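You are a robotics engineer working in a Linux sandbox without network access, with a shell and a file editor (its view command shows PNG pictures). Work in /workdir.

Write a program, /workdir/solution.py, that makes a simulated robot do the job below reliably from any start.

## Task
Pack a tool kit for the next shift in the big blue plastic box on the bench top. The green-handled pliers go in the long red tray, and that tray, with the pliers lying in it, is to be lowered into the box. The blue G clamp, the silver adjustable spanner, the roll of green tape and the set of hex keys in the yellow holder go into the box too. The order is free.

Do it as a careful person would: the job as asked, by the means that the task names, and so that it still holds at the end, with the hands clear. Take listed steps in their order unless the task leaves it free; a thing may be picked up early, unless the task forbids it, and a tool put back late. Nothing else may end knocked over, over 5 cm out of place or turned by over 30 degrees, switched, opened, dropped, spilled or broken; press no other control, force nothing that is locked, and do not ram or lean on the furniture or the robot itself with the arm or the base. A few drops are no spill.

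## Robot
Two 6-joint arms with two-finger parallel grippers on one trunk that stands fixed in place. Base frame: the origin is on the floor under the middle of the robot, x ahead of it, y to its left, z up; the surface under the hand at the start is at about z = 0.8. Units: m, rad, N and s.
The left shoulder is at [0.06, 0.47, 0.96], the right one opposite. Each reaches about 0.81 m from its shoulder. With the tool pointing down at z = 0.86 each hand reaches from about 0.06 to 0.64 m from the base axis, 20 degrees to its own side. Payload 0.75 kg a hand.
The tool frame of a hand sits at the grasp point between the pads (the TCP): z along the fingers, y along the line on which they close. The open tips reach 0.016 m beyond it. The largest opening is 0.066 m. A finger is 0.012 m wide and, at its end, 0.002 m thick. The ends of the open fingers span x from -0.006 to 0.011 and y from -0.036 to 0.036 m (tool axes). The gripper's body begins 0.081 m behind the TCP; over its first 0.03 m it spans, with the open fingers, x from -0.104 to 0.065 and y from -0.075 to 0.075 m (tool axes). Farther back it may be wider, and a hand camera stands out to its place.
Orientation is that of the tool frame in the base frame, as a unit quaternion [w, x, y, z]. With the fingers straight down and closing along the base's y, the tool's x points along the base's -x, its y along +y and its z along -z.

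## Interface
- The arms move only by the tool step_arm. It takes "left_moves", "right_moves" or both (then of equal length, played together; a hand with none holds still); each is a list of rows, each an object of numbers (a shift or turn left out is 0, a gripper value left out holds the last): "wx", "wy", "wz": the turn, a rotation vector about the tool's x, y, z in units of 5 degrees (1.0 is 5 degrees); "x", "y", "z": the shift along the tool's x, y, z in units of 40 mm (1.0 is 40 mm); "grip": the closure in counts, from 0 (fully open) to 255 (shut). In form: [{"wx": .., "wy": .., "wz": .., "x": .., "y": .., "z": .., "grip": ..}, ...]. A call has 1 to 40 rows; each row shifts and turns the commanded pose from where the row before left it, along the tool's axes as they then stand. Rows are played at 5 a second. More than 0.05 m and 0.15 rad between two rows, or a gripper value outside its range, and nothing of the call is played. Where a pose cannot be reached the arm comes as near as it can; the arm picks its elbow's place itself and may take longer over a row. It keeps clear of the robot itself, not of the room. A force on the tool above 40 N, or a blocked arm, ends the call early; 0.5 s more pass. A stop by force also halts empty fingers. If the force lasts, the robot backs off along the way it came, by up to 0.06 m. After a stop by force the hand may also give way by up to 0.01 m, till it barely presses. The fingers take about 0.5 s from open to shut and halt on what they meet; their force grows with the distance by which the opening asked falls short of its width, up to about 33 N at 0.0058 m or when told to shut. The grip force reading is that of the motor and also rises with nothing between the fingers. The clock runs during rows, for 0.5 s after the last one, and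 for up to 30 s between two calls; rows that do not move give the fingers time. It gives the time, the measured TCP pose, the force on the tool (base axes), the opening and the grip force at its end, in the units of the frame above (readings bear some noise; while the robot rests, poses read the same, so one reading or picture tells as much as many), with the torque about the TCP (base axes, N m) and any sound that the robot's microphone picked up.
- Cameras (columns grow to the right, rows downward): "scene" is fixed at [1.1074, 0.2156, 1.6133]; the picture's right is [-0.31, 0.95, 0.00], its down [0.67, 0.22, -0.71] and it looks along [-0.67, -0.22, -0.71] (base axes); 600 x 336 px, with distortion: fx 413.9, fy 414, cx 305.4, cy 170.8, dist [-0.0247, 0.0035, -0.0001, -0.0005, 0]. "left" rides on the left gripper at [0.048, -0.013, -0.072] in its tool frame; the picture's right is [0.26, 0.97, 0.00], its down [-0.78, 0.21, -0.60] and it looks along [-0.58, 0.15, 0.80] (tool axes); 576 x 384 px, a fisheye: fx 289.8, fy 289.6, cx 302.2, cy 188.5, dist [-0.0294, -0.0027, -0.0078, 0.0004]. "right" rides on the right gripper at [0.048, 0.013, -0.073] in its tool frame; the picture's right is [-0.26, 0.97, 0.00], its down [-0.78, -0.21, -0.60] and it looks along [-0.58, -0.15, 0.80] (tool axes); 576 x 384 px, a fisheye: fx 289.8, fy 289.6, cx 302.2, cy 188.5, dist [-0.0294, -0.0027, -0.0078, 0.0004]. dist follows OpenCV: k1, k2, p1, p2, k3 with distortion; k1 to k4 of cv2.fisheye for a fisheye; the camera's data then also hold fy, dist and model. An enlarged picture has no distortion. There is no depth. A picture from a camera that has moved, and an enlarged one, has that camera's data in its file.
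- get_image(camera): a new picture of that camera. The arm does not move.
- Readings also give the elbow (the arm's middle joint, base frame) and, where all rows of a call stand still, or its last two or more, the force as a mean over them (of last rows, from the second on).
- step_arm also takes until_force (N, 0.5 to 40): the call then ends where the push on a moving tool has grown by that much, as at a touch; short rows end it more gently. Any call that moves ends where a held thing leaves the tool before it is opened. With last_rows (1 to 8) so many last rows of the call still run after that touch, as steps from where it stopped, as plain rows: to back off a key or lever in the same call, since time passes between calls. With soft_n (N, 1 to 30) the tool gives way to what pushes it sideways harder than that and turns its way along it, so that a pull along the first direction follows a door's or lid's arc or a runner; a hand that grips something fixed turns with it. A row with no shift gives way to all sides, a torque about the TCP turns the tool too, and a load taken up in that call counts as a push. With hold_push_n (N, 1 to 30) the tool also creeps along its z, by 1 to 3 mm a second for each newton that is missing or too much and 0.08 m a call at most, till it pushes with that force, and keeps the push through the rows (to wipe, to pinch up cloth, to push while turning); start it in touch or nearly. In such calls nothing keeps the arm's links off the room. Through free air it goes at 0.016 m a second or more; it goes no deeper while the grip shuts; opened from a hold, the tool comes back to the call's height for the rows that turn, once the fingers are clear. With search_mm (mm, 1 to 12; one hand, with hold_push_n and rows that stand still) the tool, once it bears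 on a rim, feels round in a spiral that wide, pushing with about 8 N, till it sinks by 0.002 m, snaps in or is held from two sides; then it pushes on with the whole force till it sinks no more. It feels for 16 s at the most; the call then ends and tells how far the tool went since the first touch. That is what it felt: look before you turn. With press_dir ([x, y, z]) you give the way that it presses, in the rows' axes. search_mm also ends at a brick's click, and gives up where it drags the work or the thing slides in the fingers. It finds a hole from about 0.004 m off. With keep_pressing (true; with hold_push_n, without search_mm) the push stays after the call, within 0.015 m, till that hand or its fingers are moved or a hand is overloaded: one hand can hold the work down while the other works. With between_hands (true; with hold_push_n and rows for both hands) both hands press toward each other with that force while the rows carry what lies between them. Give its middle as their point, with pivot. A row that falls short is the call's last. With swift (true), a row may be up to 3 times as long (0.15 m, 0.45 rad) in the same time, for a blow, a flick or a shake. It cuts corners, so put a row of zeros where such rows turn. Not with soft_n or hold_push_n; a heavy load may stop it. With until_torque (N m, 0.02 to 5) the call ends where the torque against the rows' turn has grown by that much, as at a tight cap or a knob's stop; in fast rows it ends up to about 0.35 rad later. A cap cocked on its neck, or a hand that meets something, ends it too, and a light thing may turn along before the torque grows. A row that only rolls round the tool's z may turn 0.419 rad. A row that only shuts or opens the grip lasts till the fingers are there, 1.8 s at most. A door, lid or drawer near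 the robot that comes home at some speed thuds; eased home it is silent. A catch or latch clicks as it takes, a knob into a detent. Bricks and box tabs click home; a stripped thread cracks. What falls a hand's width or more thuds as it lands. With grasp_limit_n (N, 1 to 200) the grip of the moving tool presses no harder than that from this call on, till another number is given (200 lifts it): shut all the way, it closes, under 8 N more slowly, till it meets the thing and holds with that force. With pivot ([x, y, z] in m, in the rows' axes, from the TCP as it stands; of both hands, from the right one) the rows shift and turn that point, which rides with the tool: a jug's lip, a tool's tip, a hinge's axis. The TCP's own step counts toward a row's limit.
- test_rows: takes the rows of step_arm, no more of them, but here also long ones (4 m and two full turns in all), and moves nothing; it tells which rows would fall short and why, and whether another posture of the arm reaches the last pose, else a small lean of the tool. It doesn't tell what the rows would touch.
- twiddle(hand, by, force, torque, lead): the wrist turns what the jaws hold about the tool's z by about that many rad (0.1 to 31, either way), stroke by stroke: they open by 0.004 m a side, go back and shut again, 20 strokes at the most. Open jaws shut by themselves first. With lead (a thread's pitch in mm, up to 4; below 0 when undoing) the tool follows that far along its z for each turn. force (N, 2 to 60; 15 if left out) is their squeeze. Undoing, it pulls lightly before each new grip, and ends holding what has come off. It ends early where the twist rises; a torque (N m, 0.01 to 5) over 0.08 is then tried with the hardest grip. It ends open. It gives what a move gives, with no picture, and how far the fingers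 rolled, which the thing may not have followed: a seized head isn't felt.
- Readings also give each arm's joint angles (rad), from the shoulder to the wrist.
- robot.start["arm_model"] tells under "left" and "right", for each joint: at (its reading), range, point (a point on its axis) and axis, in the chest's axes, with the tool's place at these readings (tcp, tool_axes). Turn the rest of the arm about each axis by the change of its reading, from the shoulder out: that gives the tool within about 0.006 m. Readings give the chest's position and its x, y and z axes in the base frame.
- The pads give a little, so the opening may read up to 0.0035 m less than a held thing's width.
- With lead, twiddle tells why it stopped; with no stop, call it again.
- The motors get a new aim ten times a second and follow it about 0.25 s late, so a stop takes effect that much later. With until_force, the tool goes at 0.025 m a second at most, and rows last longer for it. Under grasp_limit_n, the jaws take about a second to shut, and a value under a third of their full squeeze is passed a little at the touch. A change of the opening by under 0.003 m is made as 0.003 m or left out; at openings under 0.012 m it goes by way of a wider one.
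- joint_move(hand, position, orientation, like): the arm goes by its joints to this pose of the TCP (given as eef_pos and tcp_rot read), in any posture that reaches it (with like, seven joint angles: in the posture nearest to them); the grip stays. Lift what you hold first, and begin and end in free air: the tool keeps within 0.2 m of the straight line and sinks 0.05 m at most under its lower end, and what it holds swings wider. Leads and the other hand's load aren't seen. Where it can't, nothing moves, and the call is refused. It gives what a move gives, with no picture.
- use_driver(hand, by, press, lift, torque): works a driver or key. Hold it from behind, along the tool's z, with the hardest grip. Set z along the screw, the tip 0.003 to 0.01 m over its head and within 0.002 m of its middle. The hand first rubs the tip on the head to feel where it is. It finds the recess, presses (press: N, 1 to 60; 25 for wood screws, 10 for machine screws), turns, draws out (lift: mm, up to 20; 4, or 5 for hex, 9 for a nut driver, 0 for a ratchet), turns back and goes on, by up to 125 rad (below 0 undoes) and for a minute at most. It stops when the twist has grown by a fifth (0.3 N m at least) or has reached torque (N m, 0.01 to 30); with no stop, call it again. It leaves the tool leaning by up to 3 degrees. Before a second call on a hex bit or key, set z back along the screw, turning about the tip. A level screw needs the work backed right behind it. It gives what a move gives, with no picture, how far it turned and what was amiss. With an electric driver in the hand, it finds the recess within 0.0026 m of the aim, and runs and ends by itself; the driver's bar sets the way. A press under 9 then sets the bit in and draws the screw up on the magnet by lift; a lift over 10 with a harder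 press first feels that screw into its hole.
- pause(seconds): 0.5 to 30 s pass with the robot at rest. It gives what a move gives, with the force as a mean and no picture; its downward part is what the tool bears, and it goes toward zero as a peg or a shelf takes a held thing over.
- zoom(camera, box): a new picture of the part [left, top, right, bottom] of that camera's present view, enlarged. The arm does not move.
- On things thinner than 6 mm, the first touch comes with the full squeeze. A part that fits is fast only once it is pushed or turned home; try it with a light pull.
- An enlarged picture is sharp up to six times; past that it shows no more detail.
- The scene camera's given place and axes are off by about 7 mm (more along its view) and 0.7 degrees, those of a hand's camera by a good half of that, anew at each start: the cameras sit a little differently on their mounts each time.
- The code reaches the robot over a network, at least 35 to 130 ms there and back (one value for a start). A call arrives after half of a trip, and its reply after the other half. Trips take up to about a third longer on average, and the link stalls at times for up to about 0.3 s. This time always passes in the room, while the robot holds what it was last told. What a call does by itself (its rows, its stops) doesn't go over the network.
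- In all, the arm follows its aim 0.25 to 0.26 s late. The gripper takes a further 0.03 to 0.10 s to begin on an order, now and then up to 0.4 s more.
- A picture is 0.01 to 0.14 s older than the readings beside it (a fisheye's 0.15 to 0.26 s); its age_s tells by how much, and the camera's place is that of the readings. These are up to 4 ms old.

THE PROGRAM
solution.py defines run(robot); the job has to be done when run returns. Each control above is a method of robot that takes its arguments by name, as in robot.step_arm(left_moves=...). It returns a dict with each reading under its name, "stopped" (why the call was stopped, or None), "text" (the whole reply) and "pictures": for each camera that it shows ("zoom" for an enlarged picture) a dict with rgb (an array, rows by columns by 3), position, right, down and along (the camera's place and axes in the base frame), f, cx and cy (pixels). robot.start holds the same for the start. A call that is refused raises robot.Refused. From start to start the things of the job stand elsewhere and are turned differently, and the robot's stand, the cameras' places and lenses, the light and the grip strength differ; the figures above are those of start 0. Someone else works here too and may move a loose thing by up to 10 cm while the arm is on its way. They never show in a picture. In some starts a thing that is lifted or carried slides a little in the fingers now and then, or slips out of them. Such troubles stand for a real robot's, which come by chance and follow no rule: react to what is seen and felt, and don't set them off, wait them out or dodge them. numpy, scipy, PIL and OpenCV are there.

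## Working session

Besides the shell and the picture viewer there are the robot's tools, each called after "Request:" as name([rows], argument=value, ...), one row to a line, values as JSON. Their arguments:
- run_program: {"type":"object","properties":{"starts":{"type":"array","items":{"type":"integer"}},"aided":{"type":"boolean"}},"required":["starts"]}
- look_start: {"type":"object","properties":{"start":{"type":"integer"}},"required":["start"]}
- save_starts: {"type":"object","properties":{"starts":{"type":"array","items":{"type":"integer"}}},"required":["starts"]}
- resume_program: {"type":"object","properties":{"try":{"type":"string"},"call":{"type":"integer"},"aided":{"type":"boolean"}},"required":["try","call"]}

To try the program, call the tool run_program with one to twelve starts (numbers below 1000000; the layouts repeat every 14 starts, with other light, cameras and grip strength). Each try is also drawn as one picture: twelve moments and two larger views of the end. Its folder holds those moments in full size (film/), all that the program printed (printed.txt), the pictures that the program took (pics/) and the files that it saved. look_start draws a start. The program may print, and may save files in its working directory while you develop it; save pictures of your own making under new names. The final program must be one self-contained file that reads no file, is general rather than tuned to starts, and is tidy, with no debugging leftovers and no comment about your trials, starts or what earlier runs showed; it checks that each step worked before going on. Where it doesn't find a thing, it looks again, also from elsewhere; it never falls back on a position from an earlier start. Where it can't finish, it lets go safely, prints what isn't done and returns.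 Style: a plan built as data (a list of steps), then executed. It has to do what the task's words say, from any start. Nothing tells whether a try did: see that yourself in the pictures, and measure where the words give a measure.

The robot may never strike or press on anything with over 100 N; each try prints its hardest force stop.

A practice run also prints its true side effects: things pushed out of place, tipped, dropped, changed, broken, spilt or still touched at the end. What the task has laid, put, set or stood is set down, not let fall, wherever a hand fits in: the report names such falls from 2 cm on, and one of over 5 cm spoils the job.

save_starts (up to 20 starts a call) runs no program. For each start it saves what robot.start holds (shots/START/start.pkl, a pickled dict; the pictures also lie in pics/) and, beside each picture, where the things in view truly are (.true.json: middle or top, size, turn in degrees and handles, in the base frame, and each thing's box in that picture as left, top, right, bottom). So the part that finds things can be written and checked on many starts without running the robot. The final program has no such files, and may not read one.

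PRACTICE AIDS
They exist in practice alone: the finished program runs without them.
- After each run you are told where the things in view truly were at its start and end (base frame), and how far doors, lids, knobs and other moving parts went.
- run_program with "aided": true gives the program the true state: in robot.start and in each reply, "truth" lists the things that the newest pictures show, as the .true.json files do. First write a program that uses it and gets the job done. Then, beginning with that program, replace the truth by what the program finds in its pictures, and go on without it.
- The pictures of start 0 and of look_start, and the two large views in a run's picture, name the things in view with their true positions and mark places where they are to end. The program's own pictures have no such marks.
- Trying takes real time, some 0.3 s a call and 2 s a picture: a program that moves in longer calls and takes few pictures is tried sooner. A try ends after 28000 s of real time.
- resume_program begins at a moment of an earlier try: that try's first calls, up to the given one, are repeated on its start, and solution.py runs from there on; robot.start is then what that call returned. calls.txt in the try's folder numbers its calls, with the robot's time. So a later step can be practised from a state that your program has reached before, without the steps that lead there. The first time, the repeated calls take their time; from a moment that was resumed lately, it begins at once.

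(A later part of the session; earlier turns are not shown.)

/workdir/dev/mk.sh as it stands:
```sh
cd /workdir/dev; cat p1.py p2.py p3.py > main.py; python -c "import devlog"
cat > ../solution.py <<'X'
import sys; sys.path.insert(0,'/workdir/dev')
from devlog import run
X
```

View /workdir/dev/t.png

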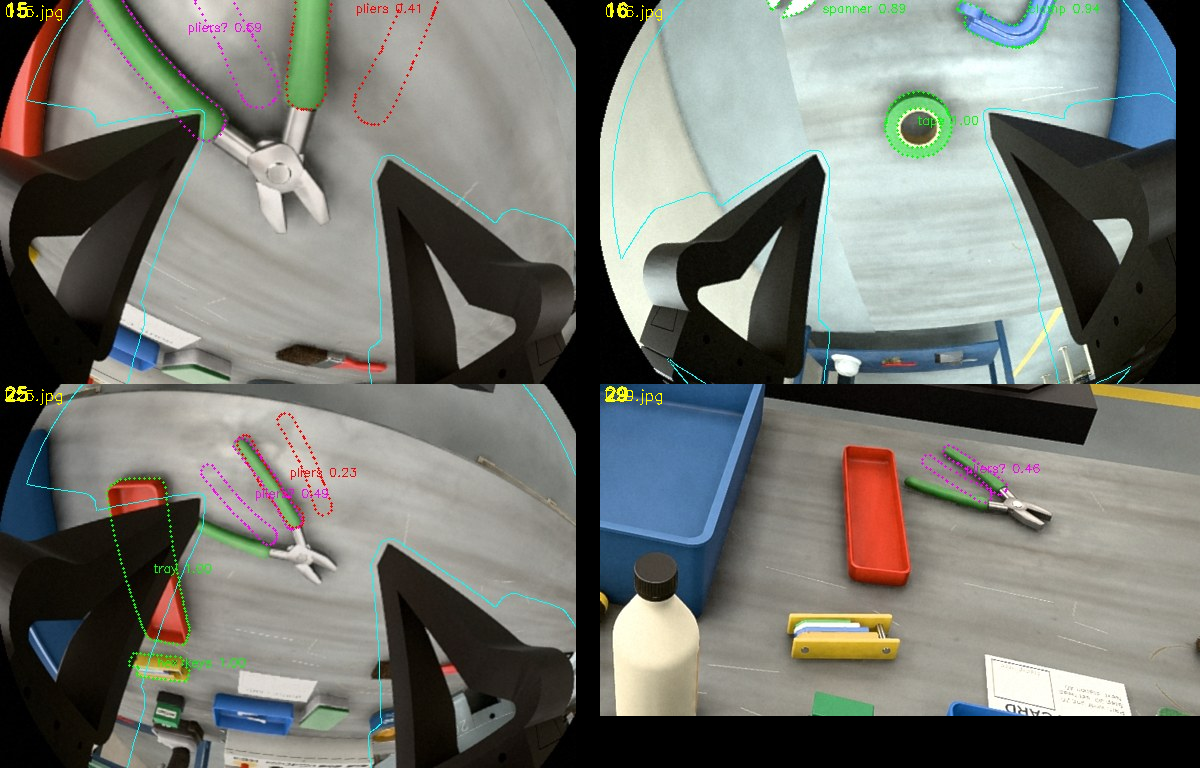

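```bash
cd /workdir/dev && sh mk.sh && wc -l p1.py p2.py p3.py && cat p1.py
```

```text
  550 p1.py
  598 p2.py
  421 p3.py
 1569 total
"""Pack the tool kit into the blue box.

The things are found by matching their outlines in the pictures.  One Kalman
filter holds where they lie together with the errors of the scene camera and of
both arms, so every look with a hand camera also corrects that arm.  Grips and
places in the box are chosen together, for reach and for clearance.  The job is
the list PLAN at the end; each step is checked, and repeated if it did not hold.

Poses are 4 x 4 matrices in the base frame.  The hand frame is the tool frame
turned upright: it is the identity with the fingers down, closing along y.
"""
import functools
import itertools
from contextlib import suppress
from dataclasses import dataclass, field, replace

import cv2
import numpy as np
from numpy.linalg import inv, norm
from scipy import ndimage
from scipy.spatial.transform import Rotation

MM = 0.001
DEG = np.pi / 180
BENCH = 0.8                                 # height of the bench top
WORK_AREA = ((0.17, 0.92), (-0.70, 0.78))   # x and y range in which things are sought
SIDES = ("left", "right")


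# ---------------------------------------------------------------- geometry

def turn(vector):
    return Rotation.from_rotvec(vector).as_matrix()


def frame(rotation=np.eye(3), at=(0, 0, 0)):
    pose = np.eye(4)
    pose[:3, :3], pose[:3, 3] = rotation, at
    return pose


def shift(x=0.0, y=0.0, z=0.0):
    return frame(at=(x, y, z))


def flat(x, y, yaw, z=0.0):
    return frame(turn([0, 0, yaw]), (x, y, z))


def twist(vector):
    return frame(turn(vector[3:]), vector[:3])


def untwist(pose):
    return np.r_[pose[:3, 3], Rotation.from_matrix(pose[:3, :3]).as_rotvec()]


def apply(pose, points):
    return np.asarray(points) @ pose[:3, :3].T + pose[:3, 3]


def yaw_of(pose):
    """The turn about the vertical that is left when the lean is taken out."""
    return np.arctan2(pose[..., 1, 0] - pose[..., 0, 1], pose[..., 0, 0] + pose[..., 1, 1])


def wrap(angle, period=2 * np.pi):
    return (angle + period / 2) % period - period / 2


def ramp(value, low, high):
    return np.clip((value - low) / (high - low), 0, 1)


def spread(*deviations):
    """The covariance of three shifts (mm) and three turns (degrees)."""
    return np.diag((np.array(deviations) * np.repeat([MM, DEG], 3)) ** 2)


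def nudge(pose, by):
    """The pose shifted, and turned about its own origin, along the base's axes."""
    return frame(by[:3, :3] @ pose[:3, :3], pose[:3, 3] + by[:3, 3])


HEADINGS = np.arange(0, 360, 15) * DEG
DIRECTIONS = np.c_[np.cos(HEADINGS), np.sin(HEADINGS)]
QUARTER = len(HEADINGS) // 4


def extents(points):
    """How far the points reach toward each of the HEADINGS."""
    return (points[:, :2] @ DIRECTIONS.T).max(0)


# ---------------------------------------------------------------- shapes (convex parts, in mm)

def block(xs, ys, zs):
    return np.array(list(itertools.product(xs, ys, zs)), float)


def prism(corners, zs):
    return np.array([(x, y, z) for x, y in corners for z in zs], float)


def rounded(length, width, radius, zs, at=(0, 0), steps=5):
    angles = np.concatenate([np.linspace(0, 90, steps) + 90 * k for k in range(4)]) * DEG
    centres = np.repeat([[1, 1], [-1, 1], [-1, -1], [1, -1]], steps, 0)
    centres = centres * [length / 2 - radius, width / 2 - radius] + at
    return prism(centres + radius * np.c_[np.cos(angles), np.sin(angles)], zs)


def drum(xs, y, z, radius):
    angles = np.arange(0, 360, 22.5) * DEG
    return np.array([(x, y + radius * np.cos(a), z + radius * np.sin(a)) for x in xs for a in angles])


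def tube(nodes):
    """Parts along nodes of (x, y, z, level radius, upright radius)."""
    k = np.arange(60) + 0.5
    z, around = 1 - k / 30, k * np.pi * (3 - 5 ** 0.5)
    ball = 1.025 * np.c_[np.sqrt(1 - z * z) * np.cos(around), np.sqrt(1 - z * z) * np.sin(around), z]
    balls = [np.array(node[:3]) + ball * (node[3], node[3], node[4]) for node in nodes]
    return [np.vstack(pair) for pair in zip(balls, balls[1:])]


def bend(x, y, radius, start):
    return [(x + radius * np.cos(a), y + radius * np.sin(a)) for a in (start - np.arange(0, 91, 30)) * DEG]


def mirrored(parts):
    return [part * [1, -1, 1] for part in parts]


def both_sides(parts):
    return parts + mirrored(parts)


def metres(parts):
    return [part * MM for part in parts]


def walk(loop, step):
    """Evenly spaced points round a closed polygon, and its direction at each."""
    sides = np.roll(loop, -1, 0) - loop
    lengths = norm(sides, axis=1) + 1e-12
    ends = np.r_[0, np.cumsum(lengths)]
    along = np.arange(min(step, ends[-1]) / 2, ends[-1], step)
    k = np.searchsorted(ends, along) - 1
    ways = sides[k] / lengths[k, None]
    return loop[k] + ways * (along - ends[k])[:, None], ways


def hull(points, seen_as=None):
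    plane = points[:, :2] if seen_as is None else seen_as
    return points[cv2.convexHull(plane.astype(np.float32), returnPoints=False).ravel()]


def outline(parts, eye, step):
    """Points on the silhouette of the parts as seen from an eye above them, and its direction."""
    def cast(points):
        return (points[:, :2] - eye[:2]) / np.maximum(eye[2] - points[:, 2:], MM)

    loops = [hull(part, cast(part)) for part in parts]
    walks = [walk(loop, step) for loop in loops]
    owner = np.concatenate([np.full(len(w[0]), k) for k, w in enumerate(walks)])
    points, ways = (np.vstack(column) for column in zip(*walks))
    along = cast(points + ways * 1e-4) - cast(points)
    along /= norm(along, axis=1, keepdims=True) + 1e-15
    outside = cast(points) + along[:, ::-1] * [1, -1] * 0.4 * MM / max(eye[2], 0.03)
    keep = np.ones(len(points), bool)
    for k, loop in enumerate(loops):
        corners = cast(loop)
        sides = np.roll(corners, -1, 0) - corners
        cross = sides[:, 0] * (outside[:, 1:] - corners[:, 1]) - sides[:, 1] * (outside[:, :1] - corners[:, 0])
        keep &= ~((cross >= 0).all(1) & (owner != k))
    return points[keep], ways[keep]


@dataclass(frozen=True)
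class Grip:
    """A place to take a thing by: the pinch point and the hand's yaw in the thing's frame."""
    x: float
    y: float
    yaw: float
    width: float            # of the thing between the fingers
    opening: float          # of the fingers on the way down
    tip_height: float       # of the fingertips over what the thing lies on
    cost: float = 0.0
    pitch: float = 40.0     # largest lean about the closing line, degrees
    roll: float = 20.0      # largest lean across it, degrees
    wobble: float = 5.0     # by how much the thing may roll in the fingers, degrees


@dataclass(eq=False)
class Shape:
    """A thing as it lies in one way; its origin is under its middle."""
    colour: str
    seen: list                                      # the parts that have this colour
    bare: list = field(default_factory=list)        # its other parts
    holes: list = field(default_factory=list)       # loops that bound the colour from within
    grips: list = field(default_factory=list)
    period: float = 2 * np.pi                       # of its symmetry about the vertical
    hollow: tuple = None                            # inner length, width and floor height
    vague: float = 1.0                              # how many times less sure its edges are

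    def __post_init__(self):
        self.corners = np.vstack(self.seen + self.bare)
        self.height = self.corners[:, 2].max()
        self.extents = extents(self.corners)
        self.radius = self.extents.max()
        self.contours = {}
        self.prisms = [(extents(part), part[:, 2].max()) for part in self.seen + self.bare]

    def inset(self, points):
        """How far points lie within the inner walls of a hollow shape."""
        return (np.array(self.hollow[:2]) / 2 - np.abs(points[..., :2])).min(-1)

    def distance(self, points, from_within=False):
        """How near the points come to the shape, or from within to the walls of a hollow one."""
        if from_within:
            return np.maximum(self.inset(points), points[:, 2] - self.height).min()
        along = points[:, :2] @ DIRECTIONS.T
        return min(np.maximum((along - sides).max(1), points[:, 2] - top).min() for sides, top in self.prisms)

    def hides(self, points, eye):
        """Which points the walls of a hollow shape hide from an eye."""
        share = np.clip((self.height - points[:, 2:]) / np.maximum(eye[2] - points[:, 2:], MM), 0, 1)
        ray = points + (eye - points) * share * np.linspace(0.25, 1, 4)[:, None, None]
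        blocked = (np.abs(ray[..., :2]) < self.extents[[0, QUARTER]] + 2 * MM).all(-1).any(0)
        return np.where(self.inset(points) > -2 * MM, self.inset(ray[-1]) < 0, blocked & (share[:, 0] > 0))

    def contour(self, eye, step):
        pieces = [outline(self.seen, eye, step)] + [walk(hole[::-1], step) for hole in self.holes]
        return (np.vstack(column) for column in zip(*pieces))

    def rough_contour(self, eye, step):
        """The contour for an eye near this one, kept for reuse."""
        height = 2.0 ** (np.round(2 * np.log2(eye[2])) / 2)
        key = (*(np.round(3 * eye[:2] / eye[2]) / 3 * height), height)
        if key not in self.contours:
            self.contours[key] = tuple(self.contour(np.array(key), step))
        return self.contours[key]

    def turned_over(self):
        return replace(self, seen=mirrored(self.seen), bare=mirrored(self.bare),
                       grips=[replace(grip, y=-grip.y, yaw=-grip.yaw) for grip in self.grips])


BOX = Shape(
    "blue", metres([rounded(311, 411, 20, (115, 120)), rounded(298.5, 398.5, 14, (3, 115))]),
    period=np.pi, hollow=(0.290, 0.390, 0.005))

TRAY = Shape(
    "red", metres([rounded(229.5, 64.7, 10, (3, 24.3))]),
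    period=np.pi, hollow=(0.225, 0.060, 0.003))

PLIERS = Shape(
    "green",
    metres(both_sides(tube([(x, y, 8.5, r, 1.25 * r) for x, y, r in (
        (-80, 20.5, 6.5), (-60, 21, 6.5), (-40, 21, 6.5), (-15, 18.5, 6.8), (9, 14.8, 8.2))]))),
    bare=metres(both_sides([prism([(16, 0), (16, 18), (36, 11.5), (36, 0)], (3, 14)),
                            prism([(36, 0), (36, 11.5), (68, 12), (87, 5), (87, 0)], (2, 15))])),
    grips=[Grip(0.029, 0, 0, 0.032, 0.060, 0.002, pitch=25, roll=0),
           Grip(0.031, 0, 0, 0.030, 0.038, 0.0055, 1.0, pitch=25, roll=0)])

CLAMP = Shape(
    "violet",
    metres(tube([(x, y, 12, 10.5, 10) for x, y in
                 [(-36, -12)] + bend(-11, 14, 25, 180) + bend(62, 14, 25, 90) + [(87, -12)]])
           + [drum((-47, -25), -20.5, 12.5, 12), drum((74, 82), -20.5, 12.5, 11.5)]),
    bare=metres([drum((-97, 18), -20.5, 12.5, 5.5), drum((18, 27), -20.5, 12.5, 11),
                 block((-92, -86), (-50, 10), (10, 16))]),
    grips=[Grip(0.014, 0.039, 0, 0.021, 0.046, 0.003, roll=24, wobble=15),
           Grip(-0.036, 0.006, 90 * DEG, 0.021, 0.050, 0.003, 4.0)])

SPANNER = Shape(
    "steel",
    metres([rounded(125, 19, 9.4, (2.5, 7), at=(-41, 1)),
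            prism([(8, -8.5), (8, 10.5), (38, 14), (44, -13)], (3.5, 9)),
            prism([(35, 6), (39.5, 21), (45.5, 25.5), (70.5, 28), (74, 0), (64, -24), (50.5, -18), (43, -13)], (4, 12)),
            prism([(70, 28), (83.5, 24.5), (95.5, 15), (103, 0), (72, 9)], (5, 11)),
            prism([(71.5, -3), (97, -13), (85.5, -24), (75.5, -27.5), (63.5, -24)], (5, 11))]),
    grips=[Grip(0.018, 0.001, 0, 0.022, 0.055, -0.002, roll=8, wobble=1)], vague=6)

TAPE = Shape(
    "green", metres([rounded(62, 62, 31, (1, 19), steps=9)]),
    holes=metres([rounded(41, 41, 20.5, (19,), steps=9)]), period=0.0,
    grips=[Grip(0.024 * np.cos(a), 0.024 * np.sin(a), a + 90 * DEG, 0.0135, 0.038, 0.005, pitch=45, roll=10)
           for a in np.arange(0, 360, 30) * DEG])

HEX_KEYS = Shape(
    "yellow",
    metres(both_sides([block((-51.5, 51.5), (13, 18), (2, 27.5))]) + [block((-42, 38), (-13, 13), (2, 21.5))]),
    period=np.pi, grips=[Grip(0, 0, 0, 0.036, 0.066, 0.005, roll=30)])

HEX_KEYS_ON_SIDE = Shape(
    "yellow", metres([block((-52, 52), (-14, 14), (1, 36))]),
    period=np.pi, grips=[Grip(0, 0, 0, 0.028, 0.060, 0.002, roll=20)])

SHAPES = {
    "box": [BOX],
    "tray": [TRAY],
    "pliers": [PLIERS],
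    "clamp": [CLAMP, CLAMP.turned_over()],
    "spanner": [SPANNER, SPANNER.turned_over()],
    "tape": [TAPE],
    "hex keys": [HEX_KEYS, HEX_KEYS_ON_SIDE],
}

TIP = 0.016                 # the fingertips' depth under the TCP
FULL_OPENING = 0.066


def finger_wedges(opening):
    """The straight lower parts of both fingers, in the hand frame."""
    wedge = np.vstack([block((-8.0, 1.85), (0.07, 1.87), (-16,)),
                       block((-21.2,), (4.5, 30.7), (50,)), block((25.2,), (6.4, 18), (50,))])
    return both_sides([wedge * MM + [0, opening / 2, 0]])


def finger_blocks(opening):
    """Two blocks for each finger that cover all of it, in the hand frame."""
    lower = np.vstack([block((-8, 2), (0, 2), (-16,)), block((-21, 23), (3, 26), (40,))])
    knuckle = block((-31, 31), (3, 27), (38, 68))
    return both_sides([part * MM + [0, opening / 2, 0] for part in (lower, knuckle)])


HAND_BLOCKS = metres([
    block((-20, 25), (-75, 75), (66, 86)),          # rail
    block((-33, 38), (-75, 75), (86, 112)),         # its plate
    block((-66, -33), (-28, 28), (56, 90)),         # hand camera
    block((38, 116), (-25, 25), (95, 155)),         # bracket
    block((-32, 38), (-40, 40), (112, 215))])       # wrist


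# ---------------------------------------------------------------- pictures

def sample(image, pixels, outside=np.nan):
    grid = pixels.astype(np.float32).reshape(-1, pixels.shape[-2], 2)
    values = cv2.remap(image, grid[..., 0], grid[..., 1], cv2.INTER_LINEAR,
                       borderMode=cv2.BORDER_CONSTANT, borderValue=outside)
    return values.reshape(pixels.shape[:-1] + image.shape[2:])


class View:
    """One picture, white-balanced, with its lens and a mask of what it cannot show."""

    def __init__(self, picture, white=None):
        self.picture = picture
        self.f = picture["f"]
        axes = np.c_[picture["right"], picture["down"], picture["along"]]
        self.stated = frame(Rotation.from_matrix(axes).as_matrix(), picture["position"])
        rgb = cv2.GaussianBlur(picture["rgb"].astype(np.float32), (0, 0), 0.7)
        high, low = rgb.max(2), rgb.min(2)
        grey = (high - low < 0.25 * high) & (high > 60) & (high < 240)
        if white is None:
            white = np.median(rgb[grey], 0) if grey.sum() > 2000 else np.full(3, 140.0)
        self.white = white
        self.rgb = rgb * (white.mean() / white).astype(np.float32)
        self.blind = np.zeros(high.shape, np.float32)
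        if picture.get("model") == "fisheye":
            rows, columns = np.indices(high.shape)
            self.blind[np.hypot(columns - picture["cx"], rows - picture["cy"]) > 1.0 * self.f] = 1
        self.maps = {}

    def pixels(self, points):
        """Where points, given in the camera's frame, show in the picture."""
        x, y, z = np.moveaxis(points, -1, 0)
        model, k = self.picture.get("model"), self.picture.get("dist")
        if model == "fisheye":
            across = np.hypot(x, y) + 1e-12
            angle = np.minimum(np.arctan2(across, z), 1.45)
            gain = angle * np.polyval([k[3], k[2], k[1], k[0], 1], angle ** 2) / across
            u, v = x * gain, y * gain
        else:
            u, v = x / np.maximum(z, MM), y / np.maximum(z, MM)
            if k is not None:
                r2 = np.minimum(u * u + v * v, 2)
                gain = np.polyval([k[4], k[1], k[0], 1], r2)
                u, v = (u * gain + 2 * k[2] * u * v + k[3] * (r2 + 2 * u * u),
                        v * gain + 2 * k[3] * u * v + k[2] * (r2 + 2 * v * v))
        return np.stack([self.picture["cx"] + self.f * u,
                         self.picture["cy"] + self.picture.get("fy", self.f) * v], -1)

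    def cover(self, parts, pose, margin=4):
        """Mark as blind what these parts hide; pose is theirs in the camera's frame."""
        mask = np.zeros(self.blind.shape, np.uint8)
        for part in parts:
            points, _ = outline([part], inv(pose)[:3, 3], 2 * MM)
            if len(points) > 2:
                cv2.fillPoly(mask, [self.pixels(apply(pose, points)).round().astype(np.int32)], 1)
        self.blind = np.maximum(self.blind, cv2.dilate(mask, np.ones((2 * margin + 1,) * 2, np.uint8)))

    def colour(self, name):
        """How much each pixel has of the named colour; an edge of it is a step of about 1."""
        if name not in self.maps:
            r, g, b = cv2.split(self.rgb)
            high = self.rgb.max(2)
            scale = high + 15
            rules = {
                "green": lambda: ramp((g - np.maximum(r, b)) / scale, 0.06, 0.26),
                "red": lambda: ramp((r - np.maximum(g, b)) / scale, 0.15, 0.45) * (1 - ramp(g / (r + 1), 0.55, 0.7)),
                "yellow": lambda: ramp((np.minimum(r, 1.25 * g) - b) / scale, 0.15, 0.45) * ramp(g / (r + 1), 0.5, 0.65),
                "blue": lambda: ramp((b - r) / scale, 0.10, 0.36),
                "violet": lambda: ramp((b - r) / scale, 0.10, 0.36) * 2 * ramp((b - g) / (abs(b - r) + 1), 0.52, 0.76),
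                "black": lambda: 1 - ramp(high / self.white.mean(), 0.25, 0.6),
                "steel": lambda: 2 * np.log(self.rgb.min(2) + 15),
            }
            self.maps[name] = rules[name]().astype(np.float32)
        return self.maps[name]

    def edges(self, colour, pose, points, ways, reach):
        """Seek the colour's edge across a contour, up to reach pixels away.

        Gives for each point the edge's distance outward, whether one was found, whether the
        point is in view, and by how many pixels it moves outward for a shift in its own frame.
        """
        at = self.pixels(apply(pose, points))
        moves = np.stack([self.pixels(apply(pose, points + axis * 1e-5)) - at for axis in np.eye(3)], 1) / 1e-5
        along = np.einsum("ni,nij->nj", ways, moves)
        out = along[:, ::-1] * [-1, 1] / (norm(along, axis=1, keepdims=True) + 1e-12)
        span = 2 if reach < 8 else 3
        steps = np.arange(-reach - span, reach + span + 1)
        line = at[:, None] + out[:, None] * steps[:, None]
        values = sample(self.colour(colour), line)
        values[~(sample(self.blind, line) < 0.5)] = np.nan
        count = 2 * reach + 1
        fall = sum(values[:, span - k:][:, :count] - values[:, span + k:][:, :count]
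                   for k in range(1, span + 1)) / span
        in_view = np.isfinite(fall[:, reach])
        fall, steps = np.nan_to_num(fall), steps[span:-span]
        if colour == "steel":
            fall = np.maximum(fall, -0.6 * fall)
        best = np.argmax(np.minimum(fall, 1.2) * (1 - 0.5 * (steps / (reach + 1)) ** 2), 1)
        found = in_view & (fall[np.arange(len(at)), best] > 0.3)
        fine = steps[best, None] + np.arange(-3, 3.1, 0.5)
        rgb = sample(self.rgb, at[:, None] + out[:, None] * fine[..., None], 0)
        contrast = rgb[:, 1:2] - rgb[:, -2:-1]
        if colour == "steel":
            contrast = rgb[:, 4:5] - rgb[:, -5:-4]
        elif colour != "black":
            contrast -= contrast.mean(2, keepdims=True)
        slope = ((rgb[:, :-2] - rgb[:, 2:]) * contrast).sum(2)
        slope = np.maximum(slope - 0.6 * slope.max(1, keepdims=True), 0) + 1e-9
        distance = (slope * fine[:, 1:-1]).sum(1) / slope.sum(1)
        return distance, found, in_view, np.einsum("nij,nj->ni", moves, out)


@dataclass
class Match:
    """A shape fitted into a picture."""
    pose: np.ndarray            # in the camera's frame
    noise: np.ndarray           # covariance of what the edges alone say, as a twist of that pose
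    offset: np.ndarray          # the twist that they still ask for
    support: float              # share of the contour in view that lies on an edge
    in_view: float              # share of the contour that is in view

    @property
    def score(self):
        return self.support * min(self.in_view / 0.6, 1) ** 0.5


def fit(view, colour, contour, pose, covariance, reach, hidden=None, pivot=np.eye(4)):
    """Move a contour onto the picture's edges; covariance says how far it may shift and turn about pivot."""
    start, stiffness = pose, inv(covariance)
    for reach in [r for r in (40, 30, 22, 16, 11, 8, 6) if r <= reach] + [5, 4, 3, 3]:
        eye = inv(pose)[:3, 3]
        points, ways = contour(eye, max(1.5 * MM, 3 * norm(eye) / view.f))
        distance, found, in_view, gain = view.edges(colour, pose, points, ways, reach)
        if hidden is not None:
            in_view &= ~hidden(apply(pose, points))
        found &= in_view
        gain = gain @ pivot[:3, :3]
        jacobian = np.c_[gain, np.cross(apply(inv(pivot), points), gain)]
        weight = found / (1 + (3 * distance / reach) ** 2) / 1.5 ** 2
        information, pull = jacobian.T @ (jacobian * weight[:, None]), jacobian.T @ (weight * distance)
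        step = np.linalg.solve(information + stiffness, pull + stiffness @ untwist(inv(pose @ pivot) @ start @ pivot))
        pose = pose @ pivot @ twist(step) @ inv(pivot)
    slack = max(1.5, 1.2 * MM * view.f / norm(eye))
    support = (found & (np.abs(distance) < slack)).sum() / max(in_view.sum(), 1)
    noise = inv(information + np.eye(6))
    return Match(pose, noise, noise @ (pull - information @ step), support, in_view.mean())


def candidates(view, camera, shape, level, area, hidden):
    """Likely poses of a shape lying at this level, from a top view of the area."""
    cell = np.clip(shape.radius / 45, 1.5 * MM, 5 * MM)
    height = level + shape.height / 2
    border = shape.radius + 0.1
    xs, ys = (np.arange(low - border, high + border, cell) for low, high in area)
    ground = np.stack([*np.meshgrid(xs, ys), np.full((len(ys), len(xs)), height)], -1)
    in_camera = apply(inv(camera), ground)
    pixels = view.pixels(in_camera)
    usable = sample(view.blind, pixels) < 0.5
    if hidden is not None:
        usable &= ~hidden(in_camera.reshape(-1, 3)).reshape(usable.shape)
    top = np.where(usable, sample(view.colour(shape.colour), pixels), np.float32(np.nan))
    gx, gy = (np.nan_to_num(cv2.Sobel(top, cv2.CV_32F, *order)) / 8 for order in ((1, 0), (0, 1)))
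    size = np.hypot(gx, gy) + 1e-6
    gx, gy, strength = gx / size, gy / size, ramp(size, 0.02, 0.12)
    if shape.colour == "steel":
        high = view.rgb.max(2)
        grey = ((high - view.rgb.min(2) < 0.2 * high) & (high > 0.5 * view.white.mean())).astype(np.float32)
        strength *= cv2.dilate(sample(grey, pixels, 0), np.ones((3, 3)))
        gx, gy, cue = gx * gx - gy * gy, 2 * gx * gy, strength * ramp(size, 0.05, 0.4)
    else:
        cue = np.nan_to_num(top)
    edge_field = cv2.GaussianBlur(np.dstack([gx, gy]) * strength[..., None], (0, 0), 1.3)
    cue = cv2.GaussianBlur(cue, (0, 0), shape.radius / cell / 4)
    cue -= 0.7 * cv2.blur(cue, (2 * int(1.3 * shape.radius / cell) + 1,) * 2)
    inner = (np.abs(xs - xs.mean()) < np.ptp(area[0]) / 2 + 0.04) & \
            (np.abs(ys - ys.mean()) < np.ptp(area[1]) / 2 + 0.04)[:, None]
    cue = cue * inner
    peaks = np.argwhere((cue == ndimage.maximum_filter(cue, int(shape.radius / cell))) & (cue > 0.03))
    peaks = peaks[np.argsort(-cue[tuple(peaks.T)])][:10]
    yaws = np.arange(0, shape.period, max(5 * DEG, 0.011 / shape.radius)) if shape.period else [0.0]
    half = int((shape.radius + shape.height) / cell) + 2
    window = half + int(0.85 * shape.radius / cell)
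    edge_field = np.pad(edge_field, ((window, window), (window, window), (0, 0)))
    results = []
    for row, column in peaks:
        patch = edge_field[row:row + 2 * window + 1, column:column + 2 * window + 1]
        eye = camera[:3, 3] - ground[row, column]
        scored = []
        for yaw in yaws:
            lying = flat(0, 0, yaw, -shape.height / 2)
            points, ways = shape.rough_contour(apply(inv(lying), eye), 1.5 * cell)
            near, far = (apply(lying, p) for p in (points, points + ways * 1e-4))
            near, far = (eye[:2] + (p[:, :2] - eye[:2]) * eye[2] / (eye[2] - p[:, 2:]) for p in (near, far))
            inward = np.arctan2(*(far - near).T[::-1]) + np.pi / 2
            inward *= 2 if shape.colour == "steel" else 1
            template = np.zeros((2 * half + 1, 2 * half + 1, 2), np.float32)
            u, v = np.clip((near / cell).round().astype(int) + half, 0, 2 * half).T
            template[v, u] = np.c_[np.cos(inward), np.sin(inward)] / len(u)
            _, score, _, (u, v) = cv2.minMaxLoc(cv2.matchTemplate(patch, template, cv2.TM_CCORR))
            x, y = ground[row, column, :2] + (np.array([u, v]) + half - window) * cell
            scored.append((score, flat(x, y, yaw, level)))
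        results += sorted(scored, key=lambda item: -item[0])[:2]
    return [pose for score, pose in sorted(results, key=lambda item: -item[0])[:6] if score > 0.06]


def calibrate_mount(view, mount, opening):
    """The hand camera's true pose in the hand frame, from where it sees the fingers."""
    def contour(eye, _):
        points, ways = outline(finger_wedges(opening), eye, MM)
        straight = points[:, 2] < np.where(points[:, 0] < -0.004, 0.022, 0.042)
        return points[straight], ways[straight]

    match = fit(view, "black", contour, inv(mount), spread(3.5, 3.5, 3.5, 0.25, 0.25, 0.25), 40, pivot=mount)
    return inv(match.pose)
```

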